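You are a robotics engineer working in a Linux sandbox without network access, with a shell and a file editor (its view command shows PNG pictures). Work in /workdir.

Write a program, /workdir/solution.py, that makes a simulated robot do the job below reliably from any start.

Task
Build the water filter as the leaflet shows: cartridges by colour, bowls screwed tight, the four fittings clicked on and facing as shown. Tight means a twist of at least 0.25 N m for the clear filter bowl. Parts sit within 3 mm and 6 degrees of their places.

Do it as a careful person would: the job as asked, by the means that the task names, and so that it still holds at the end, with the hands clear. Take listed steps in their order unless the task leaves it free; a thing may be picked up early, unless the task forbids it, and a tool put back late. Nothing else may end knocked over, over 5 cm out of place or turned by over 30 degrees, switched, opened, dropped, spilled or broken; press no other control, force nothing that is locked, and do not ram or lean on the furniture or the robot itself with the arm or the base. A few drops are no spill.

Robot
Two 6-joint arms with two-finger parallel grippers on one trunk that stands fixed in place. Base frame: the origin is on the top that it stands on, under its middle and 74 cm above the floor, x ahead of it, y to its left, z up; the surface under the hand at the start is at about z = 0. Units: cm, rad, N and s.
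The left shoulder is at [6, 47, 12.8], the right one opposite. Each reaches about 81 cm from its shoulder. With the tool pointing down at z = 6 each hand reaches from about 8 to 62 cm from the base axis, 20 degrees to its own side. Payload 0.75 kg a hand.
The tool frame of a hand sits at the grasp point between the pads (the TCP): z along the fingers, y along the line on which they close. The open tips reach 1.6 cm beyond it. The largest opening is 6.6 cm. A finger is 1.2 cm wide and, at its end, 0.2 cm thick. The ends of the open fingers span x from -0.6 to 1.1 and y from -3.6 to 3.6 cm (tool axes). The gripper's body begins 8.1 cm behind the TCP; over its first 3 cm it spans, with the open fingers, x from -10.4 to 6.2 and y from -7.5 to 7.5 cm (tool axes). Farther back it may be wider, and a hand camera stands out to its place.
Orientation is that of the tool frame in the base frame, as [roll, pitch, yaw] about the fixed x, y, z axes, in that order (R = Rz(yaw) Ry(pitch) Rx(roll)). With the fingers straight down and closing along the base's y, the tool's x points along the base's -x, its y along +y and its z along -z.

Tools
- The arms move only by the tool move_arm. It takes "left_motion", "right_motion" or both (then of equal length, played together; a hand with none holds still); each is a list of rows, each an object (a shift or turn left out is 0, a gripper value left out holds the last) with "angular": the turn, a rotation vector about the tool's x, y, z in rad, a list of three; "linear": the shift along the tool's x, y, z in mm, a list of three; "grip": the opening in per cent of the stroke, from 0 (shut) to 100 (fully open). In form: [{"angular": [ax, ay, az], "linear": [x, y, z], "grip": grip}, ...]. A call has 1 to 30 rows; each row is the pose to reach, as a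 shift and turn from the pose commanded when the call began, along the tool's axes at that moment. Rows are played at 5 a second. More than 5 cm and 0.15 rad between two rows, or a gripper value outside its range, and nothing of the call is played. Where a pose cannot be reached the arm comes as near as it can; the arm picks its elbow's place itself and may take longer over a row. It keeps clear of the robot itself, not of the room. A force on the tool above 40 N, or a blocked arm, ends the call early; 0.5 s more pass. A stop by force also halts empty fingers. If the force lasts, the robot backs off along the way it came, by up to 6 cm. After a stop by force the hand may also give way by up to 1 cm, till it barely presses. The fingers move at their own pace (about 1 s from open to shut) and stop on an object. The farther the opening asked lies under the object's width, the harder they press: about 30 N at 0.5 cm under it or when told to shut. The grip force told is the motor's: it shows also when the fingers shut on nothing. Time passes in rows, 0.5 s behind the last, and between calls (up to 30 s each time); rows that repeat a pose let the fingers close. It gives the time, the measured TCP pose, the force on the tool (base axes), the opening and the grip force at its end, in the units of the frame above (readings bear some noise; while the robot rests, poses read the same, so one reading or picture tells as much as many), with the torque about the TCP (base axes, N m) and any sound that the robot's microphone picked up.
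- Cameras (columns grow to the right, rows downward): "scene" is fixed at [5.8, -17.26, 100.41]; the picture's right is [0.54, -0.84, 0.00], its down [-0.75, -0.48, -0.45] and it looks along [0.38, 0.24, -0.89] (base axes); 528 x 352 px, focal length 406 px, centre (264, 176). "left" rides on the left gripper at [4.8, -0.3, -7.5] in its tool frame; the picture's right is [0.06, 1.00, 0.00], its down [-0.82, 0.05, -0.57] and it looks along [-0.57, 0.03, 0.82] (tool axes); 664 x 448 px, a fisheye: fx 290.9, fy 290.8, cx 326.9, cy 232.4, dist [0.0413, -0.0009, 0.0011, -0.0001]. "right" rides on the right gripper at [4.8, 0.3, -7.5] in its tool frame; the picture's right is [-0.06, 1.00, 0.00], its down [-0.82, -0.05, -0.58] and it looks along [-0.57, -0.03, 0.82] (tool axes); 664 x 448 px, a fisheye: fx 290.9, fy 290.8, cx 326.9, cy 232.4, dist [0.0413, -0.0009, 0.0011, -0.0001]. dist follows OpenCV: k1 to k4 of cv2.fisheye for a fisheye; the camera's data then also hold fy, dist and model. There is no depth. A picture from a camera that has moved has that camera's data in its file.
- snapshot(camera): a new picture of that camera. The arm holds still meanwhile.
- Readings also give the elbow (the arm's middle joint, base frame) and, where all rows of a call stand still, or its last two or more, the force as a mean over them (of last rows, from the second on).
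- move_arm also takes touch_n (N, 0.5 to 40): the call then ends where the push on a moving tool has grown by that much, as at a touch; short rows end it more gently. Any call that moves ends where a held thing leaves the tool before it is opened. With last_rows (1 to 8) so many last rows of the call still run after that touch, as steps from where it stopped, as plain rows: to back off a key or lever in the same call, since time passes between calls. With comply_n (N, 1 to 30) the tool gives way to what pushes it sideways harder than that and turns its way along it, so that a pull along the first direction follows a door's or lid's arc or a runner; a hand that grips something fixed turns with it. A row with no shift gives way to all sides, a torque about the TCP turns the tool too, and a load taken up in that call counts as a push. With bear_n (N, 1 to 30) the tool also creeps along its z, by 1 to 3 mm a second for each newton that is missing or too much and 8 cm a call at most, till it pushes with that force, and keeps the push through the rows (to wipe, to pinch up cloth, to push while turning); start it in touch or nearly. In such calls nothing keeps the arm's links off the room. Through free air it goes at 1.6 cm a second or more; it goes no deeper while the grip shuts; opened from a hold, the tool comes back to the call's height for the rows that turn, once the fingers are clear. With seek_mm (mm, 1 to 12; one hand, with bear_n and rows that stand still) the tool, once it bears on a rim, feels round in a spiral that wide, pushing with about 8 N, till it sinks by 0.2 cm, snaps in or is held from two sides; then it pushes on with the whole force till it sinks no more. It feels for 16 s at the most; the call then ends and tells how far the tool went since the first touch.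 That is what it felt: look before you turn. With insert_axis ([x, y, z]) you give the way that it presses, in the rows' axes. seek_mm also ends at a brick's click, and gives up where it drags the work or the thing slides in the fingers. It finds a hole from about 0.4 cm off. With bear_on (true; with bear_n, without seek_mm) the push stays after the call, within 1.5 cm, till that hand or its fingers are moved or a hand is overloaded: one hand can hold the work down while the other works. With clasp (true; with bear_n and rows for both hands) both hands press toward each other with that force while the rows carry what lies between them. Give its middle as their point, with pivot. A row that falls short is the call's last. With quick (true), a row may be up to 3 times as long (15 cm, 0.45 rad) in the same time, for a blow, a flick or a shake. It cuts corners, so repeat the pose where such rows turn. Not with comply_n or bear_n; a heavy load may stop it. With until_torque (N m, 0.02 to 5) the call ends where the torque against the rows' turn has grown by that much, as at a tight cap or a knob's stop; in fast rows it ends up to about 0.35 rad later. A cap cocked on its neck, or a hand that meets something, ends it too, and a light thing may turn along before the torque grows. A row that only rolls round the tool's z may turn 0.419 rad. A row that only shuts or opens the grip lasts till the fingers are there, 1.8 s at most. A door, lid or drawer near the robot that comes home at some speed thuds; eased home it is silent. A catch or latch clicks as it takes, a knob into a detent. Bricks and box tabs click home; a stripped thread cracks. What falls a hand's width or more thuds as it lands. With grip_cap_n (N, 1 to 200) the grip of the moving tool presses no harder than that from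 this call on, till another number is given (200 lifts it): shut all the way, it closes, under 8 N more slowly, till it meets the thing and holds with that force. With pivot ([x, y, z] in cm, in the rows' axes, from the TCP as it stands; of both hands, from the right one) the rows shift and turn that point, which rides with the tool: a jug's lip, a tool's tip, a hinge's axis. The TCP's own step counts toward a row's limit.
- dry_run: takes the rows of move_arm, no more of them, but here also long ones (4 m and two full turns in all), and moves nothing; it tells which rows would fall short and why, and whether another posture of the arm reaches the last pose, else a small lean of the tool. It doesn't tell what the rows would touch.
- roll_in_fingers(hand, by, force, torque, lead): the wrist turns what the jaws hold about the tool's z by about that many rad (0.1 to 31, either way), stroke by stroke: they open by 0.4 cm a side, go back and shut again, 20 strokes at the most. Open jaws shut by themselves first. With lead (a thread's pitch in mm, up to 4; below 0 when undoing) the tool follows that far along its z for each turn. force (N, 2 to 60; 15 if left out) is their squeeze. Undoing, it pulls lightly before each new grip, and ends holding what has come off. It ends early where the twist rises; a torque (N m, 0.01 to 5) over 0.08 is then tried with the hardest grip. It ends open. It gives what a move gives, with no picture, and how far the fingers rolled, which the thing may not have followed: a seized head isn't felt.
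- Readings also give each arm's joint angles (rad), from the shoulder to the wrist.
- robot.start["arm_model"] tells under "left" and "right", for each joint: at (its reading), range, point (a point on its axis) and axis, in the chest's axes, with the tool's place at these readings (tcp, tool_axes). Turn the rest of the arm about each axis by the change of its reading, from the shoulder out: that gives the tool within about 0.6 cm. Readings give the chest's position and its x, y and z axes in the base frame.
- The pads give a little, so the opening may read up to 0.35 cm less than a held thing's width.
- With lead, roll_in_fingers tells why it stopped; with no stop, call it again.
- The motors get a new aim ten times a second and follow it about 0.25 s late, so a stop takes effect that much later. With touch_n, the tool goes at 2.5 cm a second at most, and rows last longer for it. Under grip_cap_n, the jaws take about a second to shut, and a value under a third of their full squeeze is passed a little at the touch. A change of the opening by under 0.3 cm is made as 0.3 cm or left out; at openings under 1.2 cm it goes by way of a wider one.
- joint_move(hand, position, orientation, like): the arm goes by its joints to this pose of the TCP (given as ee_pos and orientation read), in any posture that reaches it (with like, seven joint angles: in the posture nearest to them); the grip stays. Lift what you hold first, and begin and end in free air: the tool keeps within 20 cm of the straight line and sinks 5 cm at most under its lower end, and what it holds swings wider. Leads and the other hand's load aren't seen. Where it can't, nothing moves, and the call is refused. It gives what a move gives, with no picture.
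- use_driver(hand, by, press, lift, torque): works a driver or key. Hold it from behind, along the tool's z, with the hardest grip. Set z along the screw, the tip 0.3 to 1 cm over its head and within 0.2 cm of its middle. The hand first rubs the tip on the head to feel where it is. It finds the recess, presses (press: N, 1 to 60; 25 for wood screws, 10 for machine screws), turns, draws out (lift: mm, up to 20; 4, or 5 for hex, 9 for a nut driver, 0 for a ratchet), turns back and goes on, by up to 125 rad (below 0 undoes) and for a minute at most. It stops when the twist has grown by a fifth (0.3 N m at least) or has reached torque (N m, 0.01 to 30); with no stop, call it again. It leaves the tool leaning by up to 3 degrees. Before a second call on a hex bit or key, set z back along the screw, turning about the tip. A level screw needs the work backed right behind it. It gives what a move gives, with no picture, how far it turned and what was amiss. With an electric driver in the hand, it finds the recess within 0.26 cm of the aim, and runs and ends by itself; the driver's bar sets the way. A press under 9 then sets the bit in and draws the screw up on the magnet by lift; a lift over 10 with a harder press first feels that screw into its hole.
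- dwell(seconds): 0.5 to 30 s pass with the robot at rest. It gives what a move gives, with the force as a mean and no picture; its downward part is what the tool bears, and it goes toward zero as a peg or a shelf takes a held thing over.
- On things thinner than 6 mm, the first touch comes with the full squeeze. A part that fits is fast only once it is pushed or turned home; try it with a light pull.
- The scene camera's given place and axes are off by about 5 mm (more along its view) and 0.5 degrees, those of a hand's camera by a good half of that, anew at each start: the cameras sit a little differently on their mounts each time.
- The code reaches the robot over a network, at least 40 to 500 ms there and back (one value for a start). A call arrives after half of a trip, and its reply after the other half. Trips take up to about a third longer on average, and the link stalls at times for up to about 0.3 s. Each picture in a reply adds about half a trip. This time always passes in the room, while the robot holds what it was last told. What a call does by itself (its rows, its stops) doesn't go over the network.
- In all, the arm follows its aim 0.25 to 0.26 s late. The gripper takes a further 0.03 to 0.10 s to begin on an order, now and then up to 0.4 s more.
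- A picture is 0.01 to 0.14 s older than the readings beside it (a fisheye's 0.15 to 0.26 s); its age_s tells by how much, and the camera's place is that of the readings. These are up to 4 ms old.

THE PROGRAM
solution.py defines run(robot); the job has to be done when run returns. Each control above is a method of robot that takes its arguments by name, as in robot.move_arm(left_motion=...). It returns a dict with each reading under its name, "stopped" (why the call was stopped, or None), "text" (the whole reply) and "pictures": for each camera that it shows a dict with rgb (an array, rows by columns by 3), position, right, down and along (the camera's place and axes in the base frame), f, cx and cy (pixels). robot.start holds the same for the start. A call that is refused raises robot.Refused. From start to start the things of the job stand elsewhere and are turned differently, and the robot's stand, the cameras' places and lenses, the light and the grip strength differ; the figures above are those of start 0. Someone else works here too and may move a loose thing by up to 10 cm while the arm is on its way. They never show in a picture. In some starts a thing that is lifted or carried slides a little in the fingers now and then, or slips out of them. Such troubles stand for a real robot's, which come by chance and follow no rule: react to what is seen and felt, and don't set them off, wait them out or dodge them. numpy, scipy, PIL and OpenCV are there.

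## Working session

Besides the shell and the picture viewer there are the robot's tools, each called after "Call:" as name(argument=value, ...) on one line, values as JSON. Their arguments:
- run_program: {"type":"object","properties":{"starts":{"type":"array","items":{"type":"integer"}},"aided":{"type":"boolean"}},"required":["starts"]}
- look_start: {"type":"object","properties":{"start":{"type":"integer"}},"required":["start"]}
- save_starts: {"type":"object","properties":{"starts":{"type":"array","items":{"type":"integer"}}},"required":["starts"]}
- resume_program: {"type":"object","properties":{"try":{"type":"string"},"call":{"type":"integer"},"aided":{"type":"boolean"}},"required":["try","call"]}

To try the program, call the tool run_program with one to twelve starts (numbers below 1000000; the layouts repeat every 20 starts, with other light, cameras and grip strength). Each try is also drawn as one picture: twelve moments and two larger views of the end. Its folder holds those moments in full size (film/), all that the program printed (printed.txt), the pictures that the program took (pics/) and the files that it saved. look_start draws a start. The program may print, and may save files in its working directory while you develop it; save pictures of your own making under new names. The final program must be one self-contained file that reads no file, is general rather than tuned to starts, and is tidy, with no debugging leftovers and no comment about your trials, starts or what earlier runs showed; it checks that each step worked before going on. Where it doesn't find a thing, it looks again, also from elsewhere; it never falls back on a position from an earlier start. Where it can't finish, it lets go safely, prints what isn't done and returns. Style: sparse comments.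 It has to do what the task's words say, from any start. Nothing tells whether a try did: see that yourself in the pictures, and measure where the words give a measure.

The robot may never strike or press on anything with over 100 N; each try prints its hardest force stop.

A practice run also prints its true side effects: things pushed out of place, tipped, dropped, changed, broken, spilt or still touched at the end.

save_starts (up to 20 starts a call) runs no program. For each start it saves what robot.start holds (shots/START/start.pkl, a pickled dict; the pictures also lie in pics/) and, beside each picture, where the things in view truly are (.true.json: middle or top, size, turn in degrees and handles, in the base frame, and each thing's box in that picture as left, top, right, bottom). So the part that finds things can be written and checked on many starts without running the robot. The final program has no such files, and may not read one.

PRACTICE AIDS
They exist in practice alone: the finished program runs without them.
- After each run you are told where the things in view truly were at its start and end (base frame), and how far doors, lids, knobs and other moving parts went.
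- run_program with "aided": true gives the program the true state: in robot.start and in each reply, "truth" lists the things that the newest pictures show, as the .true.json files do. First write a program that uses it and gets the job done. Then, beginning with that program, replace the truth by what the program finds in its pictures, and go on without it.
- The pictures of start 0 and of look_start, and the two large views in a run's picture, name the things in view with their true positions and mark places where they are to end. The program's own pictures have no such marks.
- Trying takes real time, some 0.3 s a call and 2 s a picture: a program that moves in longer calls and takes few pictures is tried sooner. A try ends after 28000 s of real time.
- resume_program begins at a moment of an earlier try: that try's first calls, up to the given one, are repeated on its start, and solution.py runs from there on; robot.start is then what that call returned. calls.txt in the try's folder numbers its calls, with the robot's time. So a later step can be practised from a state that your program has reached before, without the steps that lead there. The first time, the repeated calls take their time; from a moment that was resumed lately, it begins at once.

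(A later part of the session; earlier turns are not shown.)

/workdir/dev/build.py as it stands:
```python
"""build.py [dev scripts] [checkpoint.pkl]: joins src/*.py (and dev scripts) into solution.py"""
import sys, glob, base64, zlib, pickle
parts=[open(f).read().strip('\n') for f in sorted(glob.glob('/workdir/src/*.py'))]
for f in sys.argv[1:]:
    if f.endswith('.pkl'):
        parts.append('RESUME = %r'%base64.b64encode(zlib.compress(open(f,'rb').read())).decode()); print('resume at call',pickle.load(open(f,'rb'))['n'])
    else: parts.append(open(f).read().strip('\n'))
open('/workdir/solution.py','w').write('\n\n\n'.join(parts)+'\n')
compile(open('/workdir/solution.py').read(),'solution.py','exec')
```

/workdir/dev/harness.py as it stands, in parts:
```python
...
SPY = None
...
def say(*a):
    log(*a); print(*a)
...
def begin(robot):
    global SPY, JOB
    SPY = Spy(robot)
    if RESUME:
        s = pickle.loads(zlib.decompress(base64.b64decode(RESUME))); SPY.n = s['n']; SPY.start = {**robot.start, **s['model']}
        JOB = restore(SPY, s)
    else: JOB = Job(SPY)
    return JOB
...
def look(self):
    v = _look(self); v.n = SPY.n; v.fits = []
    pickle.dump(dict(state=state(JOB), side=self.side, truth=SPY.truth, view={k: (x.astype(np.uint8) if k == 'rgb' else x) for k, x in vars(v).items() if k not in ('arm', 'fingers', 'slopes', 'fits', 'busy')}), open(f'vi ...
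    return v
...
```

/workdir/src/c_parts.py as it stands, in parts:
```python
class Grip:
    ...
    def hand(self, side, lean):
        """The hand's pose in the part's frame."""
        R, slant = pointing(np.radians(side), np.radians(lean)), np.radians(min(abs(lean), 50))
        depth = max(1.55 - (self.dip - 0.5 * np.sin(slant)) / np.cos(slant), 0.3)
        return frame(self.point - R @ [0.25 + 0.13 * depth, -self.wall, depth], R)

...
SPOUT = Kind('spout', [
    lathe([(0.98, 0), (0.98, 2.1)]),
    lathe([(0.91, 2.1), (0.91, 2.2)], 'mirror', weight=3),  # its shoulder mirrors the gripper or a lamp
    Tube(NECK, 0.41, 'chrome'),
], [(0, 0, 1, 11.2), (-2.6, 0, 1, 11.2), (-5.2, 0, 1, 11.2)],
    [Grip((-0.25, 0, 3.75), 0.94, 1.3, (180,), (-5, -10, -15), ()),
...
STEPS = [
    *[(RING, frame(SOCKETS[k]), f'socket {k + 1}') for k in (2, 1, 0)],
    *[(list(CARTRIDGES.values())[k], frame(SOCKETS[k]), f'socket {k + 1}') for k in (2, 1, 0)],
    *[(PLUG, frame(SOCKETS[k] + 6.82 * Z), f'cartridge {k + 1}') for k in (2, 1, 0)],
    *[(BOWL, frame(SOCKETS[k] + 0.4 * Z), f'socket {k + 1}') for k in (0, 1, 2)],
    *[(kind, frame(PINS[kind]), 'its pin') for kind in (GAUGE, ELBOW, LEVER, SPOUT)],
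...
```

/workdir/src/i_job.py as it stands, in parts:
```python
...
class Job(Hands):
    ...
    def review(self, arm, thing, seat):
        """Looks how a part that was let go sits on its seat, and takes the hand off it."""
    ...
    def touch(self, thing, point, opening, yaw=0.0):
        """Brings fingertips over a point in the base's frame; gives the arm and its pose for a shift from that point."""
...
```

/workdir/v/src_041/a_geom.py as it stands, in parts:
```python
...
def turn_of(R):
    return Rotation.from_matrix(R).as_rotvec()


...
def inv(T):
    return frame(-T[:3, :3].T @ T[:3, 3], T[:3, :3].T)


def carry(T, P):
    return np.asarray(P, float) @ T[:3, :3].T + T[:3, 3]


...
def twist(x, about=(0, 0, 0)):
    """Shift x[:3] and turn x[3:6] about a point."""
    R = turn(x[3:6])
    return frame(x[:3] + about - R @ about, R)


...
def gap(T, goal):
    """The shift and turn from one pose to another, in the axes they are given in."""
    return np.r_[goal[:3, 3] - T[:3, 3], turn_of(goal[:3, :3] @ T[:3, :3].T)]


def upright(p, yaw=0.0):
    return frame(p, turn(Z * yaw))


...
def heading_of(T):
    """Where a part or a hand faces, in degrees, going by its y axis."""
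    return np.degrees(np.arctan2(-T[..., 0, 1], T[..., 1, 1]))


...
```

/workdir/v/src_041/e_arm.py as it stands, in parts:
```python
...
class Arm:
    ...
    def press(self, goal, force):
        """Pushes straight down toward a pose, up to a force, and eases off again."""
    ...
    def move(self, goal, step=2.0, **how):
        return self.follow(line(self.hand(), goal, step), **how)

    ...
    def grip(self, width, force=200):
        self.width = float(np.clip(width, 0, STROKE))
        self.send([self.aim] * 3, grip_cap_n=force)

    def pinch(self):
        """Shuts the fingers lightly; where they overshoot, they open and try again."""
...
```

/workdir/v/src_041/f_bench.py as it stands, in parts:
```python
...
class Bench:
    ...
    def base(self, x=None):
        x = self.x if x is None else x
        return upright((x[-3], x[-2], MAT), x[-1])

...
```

```bash
cd /workdir; grep -n "snapshot" runs/044_start34/log.txt | head -40; sed -n 1,60p runs/044_start34/log.txt | cut -c1-200
```

```text
2:  # 178 [1.2s 392] snapshot right 1
7:  # 180 [1.0s 393] snapshot right 2
10:  # 182 [1.1s 398] snapshot right 3
16:  # 187 [1.5s 403] snapshot right 4
18:  # 189 [0.8s 405] snapshot right 5
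20:  # 191 [0.9s 409] snapshot right 6
25:  # 193 [1.3s 411] snapshot right 7
28:  # 195 [1.0s 415] snapshot right 8
34:  # 200 [1.5s 421] snapshot right 9
36:  # 202 [1.0s 422] snapshot right 10
38:  # 204 [0.9s 427] snapshot right 11
43:  # 206 [0.9s 428] snapshot right 12
46:  # 208 [1.3s 433] snapshot right 13
54:  # 215 [1.4s 440] snapshot right 14
56:  # 217 [0.9s 442] snapshot right 15
58:  # 219 [0.9s 446] snapshot right 16
63:  # 221 [1.0s 448] snapshot right 17
66:  # 223 [0.9s 452] snapshot right 18
72:  # 228 [1.5s 457] snapshot right 19
74:  # 230 [1.3s 459] snapshot right 20
76:  # 232 [0.9s 463] snapshot right 21
81:  # 234 [0.7s 465] snapshot right 22
84:  # 236 [0.9s 470] snapshot right 23
90:  # 241 [1.3s 474] snapshot right 24
92:  # 243 [0.9s 476] snapshot right 25
94:  # 245 [0.9s 480] snapshot right 26
99:  # 247 [1.0s 482] snapshot right 27
102:  # 249 [1.0s 487] snapshot right 28
108:  # 254 [1.3s 492] snapshot right 29
110:  # 256 [0.9s 493] snapshot right 30
112:  # 258 [1.0s 498] snapshot right 31
117:  # 260 [1.0s 499] snapshot right 32
120:  # 262 [1.0s 504] snapshot right 33
126:  # 267 [1.2s 510] snapshot right 34
128:  # 269 [0.9s 512] snapshot right 35
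130:  # 271 [0.9s 516] snapshot right 36
  # 177 [1.5s 392] move_arm 5  [33.78, -13.82, 19.16] F [-0.3, -0.8, -1.3] T [-0.02, -0.03, -0.05] o 2.47 0.0  
  # 178 [1.2s 392] snapshot right 1
      fit 178 base 0.96 216 |x|=0.5 [-0.1  -0.27  0.34 -0.04  0.19 -0.  ]
      fit 178 spout 0.53 73 |x|=1.0 [-0.8  -0.12  0.09  0.03  0.48  0.24]
start [-0.21  0.02 -0.01] [0.   0.84 1.13]
  # 179 [1.5s 393] move_arm 4  [33.82, -13.86, 17.47] F [-0.9, -2.3, -2.6] T [0.15, -0.17, 0.03] o 2.77 0.1  
  # 180 [1.0s 393] snapshot right 2
      fit 180 base 0.97 219 |x|=0.5 [ 0.14  0.18  0.4  -0.01  0.14  0.04]
  # 181 [3.8s 398] move_arm 17  [33.69, -13.66, 8.55] F [-0.1, 0.8, -1.0] T [-0.12, -0.02, 0.02] o 2.77 0.0  
  # 182 [1.1s 398] snapshot right 3
      fit 182 base 0.98 194 |x|=0.6 [-0.   -0.14 -0.55 -0.12  0.24  0.11]
  # 183 [0.9s 399] joint_move 0 {'hand': 'right'} [33.83, -13.65, 8.14] F [-1.8, -0.4, 2.5] T [0.05, 0.01, 0.0] o 2.77 0.1  
  # 184 [0.7s 399] joint_move 0 {'hand': 'right'} [33.83, -13.71, 8.1] F [-4.0, -4.0, -3.1] T [0.16, -0.14, -0.01] o 2.77 0.0  
  # 185 [7.9s 402] move_arm 3 {'grip_cap_n': 15} [33.87, -13.66, 8.15] F [-3.1, -5.2, 0.7] T [0.21, -0.16, 0.04] o 0.89 18.9  
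  # 186 [6.8s 403] move_arm 4  [33.86, -13.64, 8.18] F [-3.1, -3.2, -0.4] T [0.15, -0.14, 0.05] o 0.89 18.7  
  # 187 [1.5s 403] snapshot right 4
  # 188 [3.6s 405] move_arm 3 {'grip_cap_n': 200} [33.85, -13.65, 8.22] F [-3.0, -4.1, -4.1] T [0.16, -0.19, 0.01] o 2.69 0.1  
  # 189 [0.8s 405] snapshot right 5
  # 190 [3.7s 409] move_arm 18  [33.88, -13.73, 17.74] F [4.0, 5.1, 2.0] T [-0.2, 0.11, -0.04] o 2.69 0.2  
  # 191 [0.9s 409] snapshot right 6
      fit 191 base 0.97 221 |x|=0.3 [ 0.01  0.18  0.15 -0.01  0.19  0.03]
      fit 191 spout 0.67 99 |x|=1.7 [-1.   -1.02  0.46  0.05  0.42  0.76]
turn 0 force 15 up 0 hand 0.0 0.0 [-0.23 -0.02  0.11] [0.06 0.74 3.5 ]
  # 192 [1.5s 411] move_arm 4  [33.89, -13.77, 17.7] F [1.0, 2.6, -1.1] T [0.17, -0.17, 0.0] o 2.69 0.1  
  # 193 [1.3s 411] snapshot right 7
      fit 193 base 0.97 217 |x|=0.5 [-0.    0.17  0.48  0.07  0.13  0.07]
  # 194 [4.0s 415] move_arm 18  [33.79, -13.61, 8.54] F [-2.0, -0.7, -2.0] T [0.18, -0.15, 0.04] o 2.69 0.0  
  # 195 [1.0s 415] snapshot right 8
      fit 195 base 0.98 190 |x|=0.7 [ 0.52  0.34 -0.15 -0.13 -0.01  0.15]
  # 196 [0.9s 416] joint_move 0 {'hand': 'right'} [33.78, -13.63, 8.16] F [0.5, 1.3, 2.9] T [-0.07, 0.07, 0.02] o 2.69 0.1  
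  # 197 [0.8s 417] joint_move 0 {'hand': 'right'} [33.73, -13.68, 8.07] F [-1.4, -2.1, -2.7] T [0.21, -0.16, 0.02] o 2.69 0.1  
  # 198 [6.2s 420] move_arm 3 {'grip_cap_n': 15} [33.74, -13.66, 8.08] F [1.7, 3.3, -0.6] T [-0.29, 0.14, 0.0] o 0.89 21.7  
  # 199 [7.1s 421] move_arm 4  [33.76, -13.63, 8.17] F [-1.1, -2.2, -1.0] T [0.01, -0.03, 0.02] o 0.89 21.2  
  # 200 [1.5s 421] snapshot right 9
  # 201 [3.4s 422] move_arm 3 {'grip_cap_n': 200} [33.77, -13.61, 8.2] F [-1.9, -3.3, -2.9] T [0.12, -0.1, -0.01] o 2.69 0.0  
  # 202 [1.0s 422] snapshot right 10
  # 203 [4.0s 427] move_arm 18  [33.7, -13.86, 17.82] F [1.0, 1.6, -0.5] T [-0.2, 0.07, -0.02] o 2.69 0.0  
  # 204 [0.9s 427] snapshot right 11
      fit 204 base 0.98 222 |x|=0.6 [-0.45 -0.06  0.24  0.06  0.19  0.03]
      fit 204 spout 0.60 87 |x|=1.4 [-1.05 -0.51  0.32  0.02  0.65  0.08]
turn -4 force 15 up 0 hand 0.0 -3.8 [-0.27 -0.08  0.05] [-0.02  1.14  0.39]
  # 205 [1.6s 428] move_arm 4  [33.82, -13.72, 17.65] F [-0.1, -1.8, -2.1] T [0.05, -0.08, 0.04] o 2.69 0.1  
  # 206 [0.9s 428] snapshot right 12
      fit 206 base 0.97 221 |x|=0.7 [ 0.44 -0.45  0.19  0.03  0.1  -0.08]
  # 207 [3.9s 433] move_arm 18  [33.8, -13.69, 8.5] F [0.2, -0.3, -0.9] T [-0.12, 0.01, -0.04] o 2.69 0.1  
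  # 208 [1.3s 433] snapshot right 13
      fit 208 base 0.98 191 |x|=0.6 [ 0.21 -0.18 -0.47 -0.14  0.09 -0.08]
  # 209 [0.9s 434] joint_move 0 {'hand': 'right'} [33.88, -13.65, 8.15] F [3.3, 1.4, 3.5] T [-0.13, 0.15, -0.01] o 2.69 0.0  
  # 210 [0.7s 435] joint_move 0 {'hand': 'right'} [33.72, -13.7, 8.06] F [-0.6, -1.1, -2.2] T [0.07, 0.02, 0.01] o 2.69 0.0  
  # 211 [0.7s 436] joint_move 0 {'hand': 'right'} [33.75, -13.7, 8.11] F [5.6, 7.8, -2.3] T [-0.17, 0.07, -0.01] o 2.69 0.0  
  # 212 [0.9s 436] joint_move 0 {'hand': 'right'} [33.75, -13.72, 8.12] F [-1.6, -4.1, -3.4] T [0.15, -0.18, 0.03] o 2.69 0.0  
  # 213 [6.9s 439] move_arm 3 {'grip_cap_n': 15} [33.81, -13.64, 8.13] F [0.4, 0.8, 0.3] T [-0.01, -0.08, 0.04] o 0.89 21.7  
  # 214 [7.0s 440] move_arm 4  [33.82, -13.65, 8.12] F [4.7, 7.8, 2.6] T [-0.33, 0.15, -0.06] o 0.89 21.3  
  # 215 [1.4s 440] snapshot right 14
  # 216 [4.2s 442] move_arm 3 {'grip_cap_n': 200} [33.82, -13.66, 8.13] F [-1.3, 0.5, -2.0] T [0.18, -0.13, 0.02] o 2.69 0.0  
  # 217 [0.9s 442] snapshot right 15
  # 218 [3.9s 446] move_arm 18  [33.95, -13.62, 17.78] F [5.2, 4.9, 2.9] T [-0.2, 0.09, 0.02] o 2.69 0.0  
  # 219 [0.9s 446] snapshot right 16
      fit 219 base 0.97 217 |x|=0.5 [-0.54  0.01 -0.03  0.06  0.06  0.05]
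      fit 219 spout 0.69 101 |x|=2.0 [-0.93 -1.07  0.95 -0.2   0.33  0.9 ]
```

```bash
cd /workdir; python3 dev/show.py 044_start34 180 182 187 189 191 200 -s 0.8 -c 3 -p
```

```text
(no output)
```

View /workdir/v/a.png

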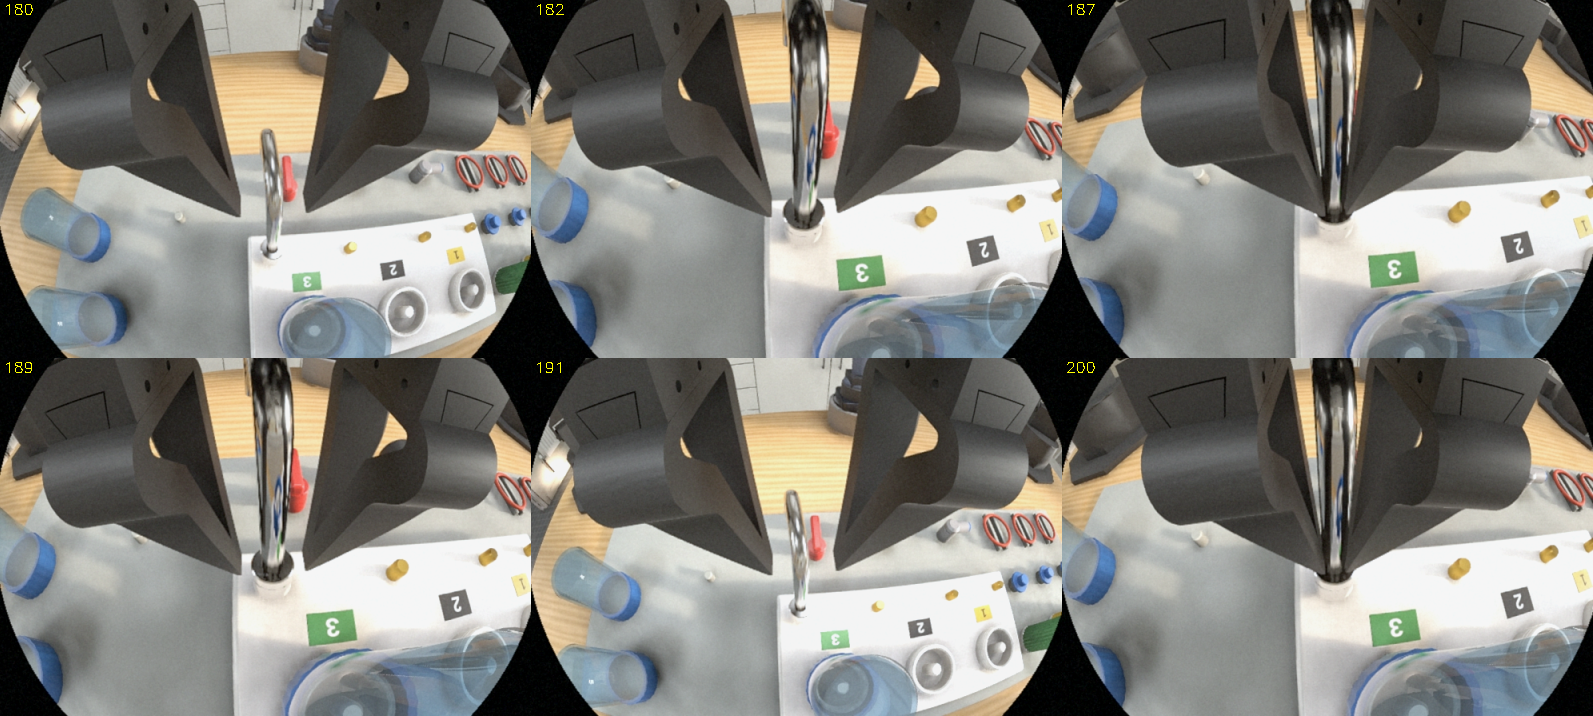

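```bash
cd /workdir; cat > /tmp/exp.py <<'EOF'
def run(robot):
    job=begin(robot); arm=job.right; thing=next(t for t in job.things if t.kind is SPOUT); seat=STEPS[15][1]
    def yaw(): return heading_of(inv(job.base()@seat)@thing.pose)
    def rv(tag):
        job.review(arm,thing,seat); o=inv(job.base()@seat)@thing.pose; say(tag,SPY.n,SPY.clock,o[:3,3],np.degrees(turn_of(o[:3,:3])))
    def spin(deg,dy=0,push=False):
        y0=yaw()
        _,touching=job.touch(thing,carry(seat,2.3*Z)+dy*Y,2.7,np.radians(y0))
        arm.pinch(); sq=arm.squeeze
        arm.move(twist(np.r_[0,0,0,0,0,np.radians(deg)],(job.base()@seat)[:3,3])@arm.hand(),free=False)
        if push:
            for force in (14,22,30):
                arm.press(twist(np.r_[0,0,0,0,0,np.radians(deg)],(job.base()@seat)[:3,3])@touching(0*Z),force)
                if arm.snapped: break
        arm.grip(2.7); rv(f'turn {deg:.1f} dy {dy} squeeze {sq}'); say('   offset',round(yaw()-y0-deg,1),arm.snapped)
    rv('start')
    spin(-5); spin(-5); spin(5); spin(0,0.12); spin(0,-0.12); spin(0,0.12); spin(0,-0.12); spin(5); spin(-yaw(),push=True)
EOF
python3 dev/build.py dev/harness.py /tmp/exp.py /tmp/ck.pkl
```

```text
resume at call 176
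```

Call:
resume_program(try="runs/042_start34", call=176, aided=true)

```text
start 34: the program ran to its end; ended at 593 s after 121 calls; force stops 0; side effects: none; picture: runs/046_start34/film.png
truly, at the start (base frame, cm): water filter base middle [39.2, -2.4, 3.3], turned -93.0 degrees; red seal ring middle [28.0, 31.7, 2.0], turned -93.0 degrees; yellow filter cartridge middle [44.1, 23.4, 4.9], turned -93.0 degrees; blue end plug middle [36.5, 31.3, 2.3], turned -93.0 degrees; red seal ring middle [27.6, 24.3, 2.0], turned -93.0 degrees; black filter cartridge middle [44.5, 30.9, 4.9], turned -93.0 degrees; blue end plug middle [36.1, 23.8, 2.3], turned -93.0 degrees; red seal ring middle [27.2, 16.8, 2.0], turned -93.0 degrees; green filter cartridge middle [43.7, 15.9, 4.9], turned -93.0 degrees; blue end plug middle [35.7, 16.3, 2.3], turned -93.0 degrees; clear filter bowl middle [41.1, -22.5, 5.8], turned -93.0 degrees; clear filter bowl middle [40.6, -32.5, 5.8], turned -93.0 degrees; clear filter bowl middle [31.4, -35.5, 5.8], turned -93.0 degrees; grey inlet elbow middle [26.7, 7.1, 2.6], turned -93.0 degrees; filter gauge middle [26.2, -2.7, 3.7], turned -93.0 degrees; red filter lever middle [25.8, -11.2, 2.5], turned -93.0 degrees
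truly, at the end (base frame, cm): water filter base middle [39.2, -2.4, 3.3], turned -93.0 degrees; red seal ring middle [28.0, 31.7, 2.0], turned -93.0 degrees; yellow filter cartridge middle [44.1, 23.4, 4.9], turned -93.0 degrees; blue end plug middle [36.5, 31.3, 2.3], turned -93.0 degrees; red seal ring middle [27.6, 24.3, 2.0], turned -93.0 degrees; black filter cartridge middle [44.5, 30.9, 4.9], turned -93.0 degrees; blue end plug middle [36.1, 23.8, 2.3], turned -93.0 degrees; red seal ring middle [27.2, 16.8, 2.0], turned -93.0 degrees; green filter cartridge middle [43.7, 15.9, 4.9], turned -93.0 degrees; blue end plug middle [35.7, 16.3, 2.3], turned -93.0 degrees; clear filter bowl middle [41.1, -11.1, 8.8], turned 116.0 degrees; clear filter bowl middle [40.6, -32.5, 5.8], turned -93.0 degrees; clear filter bowl middle [31.4, -35.5, 5.8], turned -93.0 degrees; grey inlet elbow middle [26.7, 7.1, 2.6], turned -93.0 degrees; filter gauge middle [26.1, -2.7, 3.7], turned -93.0 degrees; red filter lever middle [25.8, -11.2, 2.5], turned -93.0 degrees
start 178 391.6 [-0.21  0.02 -0.01] [0.   0.84 1.13]
turn -5.0 dy 0 squeeze 1.5 189 409.2 [-0.24 -0.01  0.14] [ 0.15  0.79 -1.31]
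   offset 2.6 False
turn -5.0 dy 0 squeeze 3.4 200 427.7 [-0.21 -0.16  0.11] [-1.36  0.36 -1.75]
   offset 4.6 False
turn 5.0 dy 0 squeeze 4.0 213 449.9 [-0.25 -0.07  0.14] [-0.3   0.86  2.67]
   offset -0.6 False
turn 0.0 dy 0.12 squeeze 3.4 226 471.9 [-0.3  -0.08 -0.01] [-1.12  1.09  3.87]
   offset 1.2 False
turn 0.0 dy -0.12 squeeze 3.5 241 495.3 [-0.19 -0.02  0.11] [ 0.7   0.87 12.5 ]
   offset 8.6 False
turn 0.0 dy 0.12 squeeze 3.7 254 518.0 [-0.2  -0.02  0.22] [-0.91  0.82  4.3 ]
   offset -8.2 False
turn 0.0 dy -0.12 squeeze 3.4 267 540.6 [-0.13  0.04  0.18] [1.54 0.65 9.41]
   offset 5.1 False
turn 5.0 dy 0 squeeze 3.2 280 563.4 [-0.08 -0.    0.54] [ 1.06 -0.21 -0.21]
   offset -14.6 False
turn 0.2 dy 0 squeeze 3.2 297 593.0 [ 0.09  0.11 -0.03] [1.21 0.08 9.06]
   offset 9.1 True
```

```bash
cd /workdir; cat > /tmp/exp.py <<'EOF'
def run(robot):
    job=begin(robot); arm=job.right; thing=next(t for t in job.things if t.kind is SPOUT); seat=STEPS[15][1]
    def yaw(): return heading_of(inv(job.base()@seat)@thing.pose)
    def rv(tag):
        job.review(arm,thing,seat); o=inv(job.base()@seat)@thing.pose; say(tag,SPY.n,SPY.clock,o[:3,3],np.degrees(turn_of(o[:3,:3])))
    def spin(deg,dy=0,x=-0.9,push=False):
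        _,touching=job.touch(thing,carry(seat@upright((0,0,0),np.radians(deg)),(x,dy,8.65)),2.7,np.radians(deg))
        arm.grip(0); sq=arm.squeeze,arm.opening; arm.look(); h=heading_of(inv(job.base())@arm.hand())
        if push:
            start=arm.hand()
            for force in (8,14,22,30):
                arm.press(start,force); say('   force',force,arm.snapped,gap(start,arm.hand()))
                if arm.snapped: break
        arm.grip(2.7); rv(f'aim {deg:.1f} dy {dy} x {x} hand {h:.1f} squeeze {sq}')
    rv('start')
    spin(-6); spin(0); spin(0,0.12); spin(0,-0.12); spin(6); spin(0); spin(0,0.12,-1.6); spin(0,-0.12,-1.6); spin(0,push=True)
EOF
python3 dev/build.py dev/harness.py /tmp/exp.py /tmp/ck.pkl
```

```text
resume at call 176
```

Call:
resume_program(try="runs/042_start34", call=176, aided=true)

```text
start 34: the program ran to its end; ended at 514 s after 109 calls; force stops 0; side effects: none; picture: runs/047_start34/film.png
truly, at the start (base frame, cm): water filter base middle [39.2, -2.4, 3.3], turned -93.0 degrees; red seal ring middle [28.0, 31.7, 2.0], turned -93.0 degrees; yellow filter cartridge middle [44.1, 23.4, 4.9], turned -93.0 degrees; blue end plug middle [36.5, 31.3, 2.3], turned -93.0 degrees; red seal ring middle [27.6, 24.3, 2.0], turned -93.0 degrees; black filter cartridge middle [44.5, 30.9, 4.9], turned -93.0 degrees; blue end plug middle [36.1, 23.8, 2.3], turned -93.0 degrees; red seal ring middle [27.2, 16.8, 2.0], turned -93.0 degrees; green filter cartridge middle [43.7, 15.9, 4.9], turned -93.0 degrees; blue end plug middle [35.7, 16.3, 2.3], turned -93.0 degrees; clear filter bowl middle [41.1, -22.5, 5.8], turned -93.0 degrees; clear filter bowl middle [40.6, -32.5, 5.8], turned -93.0 degrees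; clear filter bowl middle [31.4, -35.5, 5.8], turned -93.0 degrees; grey inlet elbow middle [26.7, 7.1, 2.6], turned -93.0 degrees; filter gauge middle [26.2, -2.7, 3.7], turned -93.0 degrees; red filter lever middle [25.8, -11.2, 2.5], turned -93.0 degrees
truly, at the end (base frame, cm): water filter base middle [39.2, -2.4, 3.3], turned -93.0 degrees; red seal ring middle [28.0, 31.7, 2.0], turned -93.0 degrees; yellow filter cartridge middle [44.1, 23.4, 4.9], turned -93.0 degrees; blue end plug middle [36.5, 31.3, 2.3], turned -93.0 degrees; red seal ring middle [27.6, 24.3, 2.0], turned -93.0 degrees; black filter cartridge middle [44.5, 30.9, 4.9], turned -93.0 degrees; blue end plug middle [36.1, 23.8, 2.3], turned -93.0 degrees; red seal ring middle [27.2, 16.8, 2.0], turned -93.0 degrees; green filter cartridge middle [43.7, 15.9, 4.9], turned -93.0 degrees; blue end plug middle [35.7, 16.3, 2.3], turned -93.0 degrees; clear filter bowl middle [41.1, -11.1, 8.8], turned 116.0 degrees; clear filter bowl middle [40.6, -32.5, 5.8], turned -93.0 degrees; clear filter bowl middle [31.4, -35.5, 5.8], turned -93.0 degrees; grey inlet elbow middle [26.7, 7.1, 2.6], turned -93.0 degrees; filter gauge middle [26.1, -2.7, 3.7], turned -93.0 degrees; red filter lever middle [25.8, -11.2, 2.5], turned -93.0 degrees
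start 178 391.6 [-0.21  0.02 -0.01] [0.   0.84 1.13]
aim -6.0 dy 0 x -0.9 hand 174.2 squeeze (33.2, 0.89) 190 404.2 [-0.15  0.06 -0.01] [ 0.4   0.29 -0.57]
aim 0.0 dy 0 x -0.9 hand -179.9 squeeze (33.4, 0.89) 201 416.1 [-0.24 -0.05  0.18] [ 0.47  1.05 -1.13]
aim 0.0 dy 0.12 x -0.9 hand -179.8 squeeze (33.1, 0.89) 212 427.8 [-0.25 -0.1   0.13] [-0.34  1.07 -0.65]
aim 0.0 dy -0.12 x -0.9 hand -179.9 squeeze (33.0, 0.9) 225 441.1 [-0.2  -0.04  0.22] [ 0.91  0.74 -1.8 ]
aim 6.0 dy 0 x -0.9 hand -174.0 squeeze (33.3, 0.9) 236 452.9 [-0.12  0.04  0.17] [1.56 0.18 0.37]
aim 0.0 dy 0 x -0.9 hand -180.0 squeeze (33.3, 0.89) 247 464.8 [-0.13  0.06  0.12] [ 0.96  0.45 -1.25]
aim 0.0 dy 0.12 x -1.6 hand -179.7 squeeze (33.3, 0.9) 258 476.3 [-0.24 -0.09  0.11] [-0.59  1.07 -0.71]
aim 0.0 dy -0.12 x -1.6 hand -180.0 squeeze (33.0, 0.9) 270 488.7 [-0.25 -0.08  0.14] [ 0.81  1.04 -1.21]
   force 8 False [-0.01 -0.04 -0.02 -0.   -0.   -0.  ]
   force 14 False [-0.01 -0.01 -0.04 -0.    0.   -0.  ]
   force 22 False [-0.03 -0.01 -0.01 -0.    0.   -0.  ]
   force 30 False [-0.01 -0.02 -0.11 -0.    0.   -0.  ]
aim 0.0 dy 0 x -0.9 hand 179.9 squeeze (33.5, 0.89) 285 513.4 [-0.19  0.    0.11] [ 0.81  0.72 -1.62]
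```

```bash
cd /workdir; cat > /tmp/expF.py <<'EOF'
def run(robot):
    job=begin(robot); arm=job.right; thing=next(t for t in job.things if t.kind is SPOUT); seat=STEPS[15][1]
    def yaw(): return heading_of(inv(job.base()@seat)@thing.pose)
    def rv(tag):
        job.review(arm,thing,seat); o=inv(job.base()@seat)@thing.pose; say(tag,SPY.n,SPY.clock,o[:3,3],np.degrees(turn_of(o[:3,:3])))
    def push(dx,dy,forces):
        _,touching=job.touch(thing,carry(seat,(dx,dy,2.3)),2.7)
        arm.grip(1.35)
        for force in forces:
            arm.press(touching(0*Z),force); say('   force',force,arm.snapped,arm.opening,gap(touching(0*Z),arm.hand()))
            if arm.snapped: break
        arm.move(touching(0.5*Z),free=False)
        arm.grip(2.7); rv(f'dx {dx} dy {dy}')
    rv('start')
    for dx,dy in ((0,0),(0,0.1),(0,-0.1),(0.15,0),(-0.15,0),(0,0)):
        if not arm.snapped: push(dx,dy,(4,))
    if not arm.snapped: push(0,0,(14,22,30))
EOF
python3 dev/build.py dev/harness.py /tmp/expF.py /tmp/ck.pkl; grep -h "REVIEW\|snap" runs/042_start*/log.txt | grep -v snapshot | grep -i -B1 -A1 "spout" | cut -c1-220 | head -60
```

```text
resume at call 176
141 REVIEW bowl [-0.01 -0.03  0.01] tilt 0.3 yaw 0.0 truth ('clear filter bowl', [37.4, -12.0, 8.8], 78.0, 0) base [35.08 -3.31  1.7 ] [('water filter base', [34.7, -3.5, 3.3], -88.0, 0)]
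179 REVIEW spout [-0.23 -0.04  0.23] tilt 0.9 yaw 0.1 truth None base [35.05 -3.28  1.66] [('water filter base', [34.7, -3.5, 3.3], -88.0, 0)]
  # 187 [18.2s 389] move_arm 13  [30.66, -15.25, 7.56] F [0.9, 1.6, 0.5] T [-0.01, -0.02, 0.03] o 0.98 2.5  heard: snap
190 REVIEW spout [-0.01 -0.08  0.09] tilt 0.2 yaw -0.4 truth None base [35.06 -3.27  1.66] [('water filter base', [34.7, -3.5, 3.3], -88.0, 0)]
78 REVIEW green cartridge [-0.1   0.02  0.04] tilt 0.1 yaw 0.3 truth ('green filter cartridge', [41.8, -7.2, 7.5], -142.0, 0) base [39.7   1.75 -0.74] [('water filter base', [39.5, 1.4, 3.3], -91.0, 0)]
--
139 REVIEW bowl [ 0.05  0.19 -0.  ] tilt 1.2 yaw -0.4 truth ('clear filter bowl', [41.1, -11.1, 8.8], 116.0, 0) base [39.18 -2.17 -2.84] [('water filter base', [39.2, -2.4, 3.3], -93.0, 0)]
176 REVIEW spout [-0.28 -0.06  0.06] tilt 1.3 yaw 1.5 truth None base [39.16 -2.14 -2.89] [('water filter base', [39.2, -2.4, 3.3], -93.0, 0)]
189 REVIEW spout [-0.26 -0.09  0.07] tilt 1.2 yaw 2.3 truth None base [39.16 -2.14 -2.89] [('water filter base', [39.2, -2.4, 3.3], -93.0, 0)]
200 REVIEW spout [-0.26 -0.07  0.1 ] tilt 1.1 yaw 1.9 truth None base [39.16 -2.13 -2.88] [('water filter base', [39.2, -2.4, 3.3], -93.0, 0)]
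  # 208 [16.5s 442] move_arm 13  [33.89, -13.63, 7.5] F [3.3, 3.2, -0.8] T [0.26, -0.11, 0.02] o 0.98 2.5  heard: snap
211 REVIEW spout [0.12 0.04 0.15] tilt 0.9 yaw 4.8 truth None base [39.17 -2.13 -2.89] [('water filter base', [39.2, -2.4, 3.3], -93.0, 0)]
74 REVIEW bowl [-0.    0.    0.75] tilt 0.1 yaw -0.3 truth ('clear filter bowl', [38.0, -12.3, 9.6], -87.0, 0) base [34.89 -3.58  2.98] [('water filter base', [35.2, -3.8, 3.3], -87.0, 0)]
136 REVIEW bowl [ 0.04  0.25 -0.03] tilt 1.7 yaw 0.2 truth ('clear filter bowl', [38.0, -12.3, 8.8], 93.0, 0) base [34.89 -3.58  2.98] [('water filter base', [35.2, -3.8, 3.3], -87.0, 0)]
173 REVIEW spout [-0.23 -0.01  0.23] tilt 1.1 yaw 0.6 truth None base [34.89 -3.56  2.99] [('water filter base', [35.2, -3.8, 3.3], -87.0, 0)]
  # 183 [17.9s 415] move_arm 13  [31.02, -15.51, 7.34] F [-0.1, -0.7, -2.2] T [0.28, -0.17, 0.03] o 0.97 3.0  heard: snap
186 REVIEW spout [ 0.01 -0.02  0.  ] tilt 0.4 yaw 0.9 truth None base [34.89 -3.55  3.  ] [('water filter base', [35.2, -3.8, 3.3], -87.0, 0)]
70 REVIEW bowl [0.   0.02 0.76] tilt 0.2 yaw -0.0 truth ('clear filter bowl', [43.5, -10.9, 9.6], -71.0, 0) base [41.45 -2.11 -0.81] [('water filter base', [41.3, -2.3, 3.3], -91.0, 0)]
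135 REVIEW bowl [-0.    0.15 -0.01] tilt 1.0 yaw -0.2 truth ('clear filter bowl', [43.6, -11.0, 8.8], 94.0, 0) base [41.45 -2.11 -0.8 ] [('water filter base', [41.3, -2.3, 3.3], -91.0, 0)]
167 REVIEW spout [-0.23 -0.04  0.33] tilt 1.0 yaw 0.7 truth None base [41.46 -2.09 -0.8 ] [('water filter base', [41.3, -2.3, 3.3], -91.0, 0)]
  # 176 [17.8s 404] move_arm 13  [36.52, -14.19, 7.59] F [3.7, 3.7, 1.1] T [0.05, 0.01, -0.02] o 0.96 2.6  heard: snap
179 REVIEW spout [0.11 0.01 0.2 ] tilt 0.7 yaw 1.3 truth None base [41.46 -2.08 -0.8 ] [('water filter base', [41.3, -2.3, 3.3], -91.0, 0)]
```

Call:
resume_program(try="runs/042_start34", call=176, aided=true)

```text
start 34: the program ran to its end; ended at 533 s after 89 calls; force stops 0; side effects: none; picture: runs/048_start34/film.png
truly, at the start (base frame, cm): water filter base middle [39.2, -2.4, 3.3], turned -93.0 degrees; red seal ring middle [28.0, 31.7, 2.0], turned -93.0 degrees; yellow filter cartridge middle [44.1, 23.4, 4.9], turned -93.0 degrees; blue end plug middle [36.5, 31.3, 2.3], turned -93.0 degrees; red seal ring middle [27.6, 24.3, 2.0], turned -93.0 degrees; black filter cartridge middle [44.5, 30.9, 4.9], turned -93.0 degrees; blue end plug middle [36.1, 23.8, 2.3], turned -93.0 degrees; red seal ring middle [27.2, 16.8, 2.0], turned -93.0 degrees; green filter cartridge middle [43.7, 15.9, 4.9], turned -93.0 degrees; blue end plug middle [35.7, 16.3, 2.3], turned -93.0 degrees; clear filter bowl middle [41.1, -22.5, 5.8], turned -93.0 degrees; clear filter bowl middle [40.6, -32.5, 5.8], turned -93.0 degrees; clear filter bowl middle [31.4, -35.5, 5.8], turned -93.0 degrees; grey inlet elbow middle [26.7, 7.1, 2.6], turned -93.0 degrees; filter gauge middle [26.2, -2.7, 3.7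], turned -93.0 degrees; red filter lever middle [25.8, -11.2, 2.5], turned -93.0 degrees
truly, at the end (base frame, cm): water filter base middle [39.2, -2.4, 3.3], turned -93.0 degrees; red seal ring middle [28.0, 31.7, 2.0], turned -93.0 degrees; yellow filter cartridge middle [44.1, 23.4, 4.9], turned -93.0 degrees; blue end plug middle [36.5, 31.3, 2.3], turned -93.0 degrees; red seal ring middle [27.6, 24.3, 2.0], turned -93.0 degrees; black filter cartridge middle [44.5, 30.9, 4.9], turned -93.0 degrees; blue end plug middle [36.1, 23.8, 2.3], turned -93.0 degrees; red seal ring middle [27.2, 16.8, 2.0], turned -93.0 degrees; green filter cartridge middle [43.7, 15.9, 4.9], turned -93.0 degrees; blue end plug middle [35.7, 16.3, 2.3], turned -93.0 degrees; clear filter bowl middle [41.1, -11.1, 8.8], turned 116.0 degrees; clear filter bowl middle [40.6, -32.5, 5.8], turned -93.0 degrees; clear filter bowl middle [31.4, -35.5, 5.8], turned -93.0 degrees; grey inlet elbow middle [26.7, 7.1, 2.6], turned -93.0 degrees; filter gauge middle [26.1, -2.7, 3.7], turned -93.0 degrees; red filter lever middle [25.8, -11.2, 2.5], turned -93.0 degrees
start 178 391.6 [-0.21  0.02 -0.01] [0.   0.84 1.13]
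   force 4 False 1.37 [-0.04  0.06  0.03 -0.    0.    0.  ]
dx 0 dy 0 192 413.1 [-0.27 -0.08  0.07] [-0.51  0.87  2.9 ]
   force 4 False 1.37 [ 0.01 -0.03  0.05 -0.   -0.   -0.  ]
dx 0 dy 0.1 204 432.9 [-0.17  0.05  0.03] [0.28 0.47 1.37]
   force 4 False 1.38 [ 0.03 -0.06  0.06 -0.   -0.   -0.  ]
dx 0 dy -0.1 216 452.8 [-0.25 -0.05  0.11] [0.33 0.91 1.52]
   force 4 False 1.37 [-0.03 -0.04  0.11  0.    0.    0.  ]
dx 0.15 dy 0 228 472.6 [-0.28 -0.07  0.05] [-0.38  1.02  0.25]
   force 4 False 1.37 [ 0.01 -0.04  0.   -0.   -0.    0.  ]
dx -0.15 dy 0 240 492.3 [-0.27 -0.07  0.11] [-0.15  1.15  0.4 ]
   force 4 False 1.37 [ 0.02 -0.08  0.05 -0.   -0.    0.  ]
dx 0 dy 0 252 512.3 [-0.27 -0.07  0.1 ] [-0.28  1.17  0.14]
   force 14 True 1.37 [ 0.07 -0.12 -0.05 -0.    0.    0.  ]
dx 0 dy 0 265 532.9 [-0.01 -0.06  0.1 ] [ 0.07  0.11 -0.33]
```

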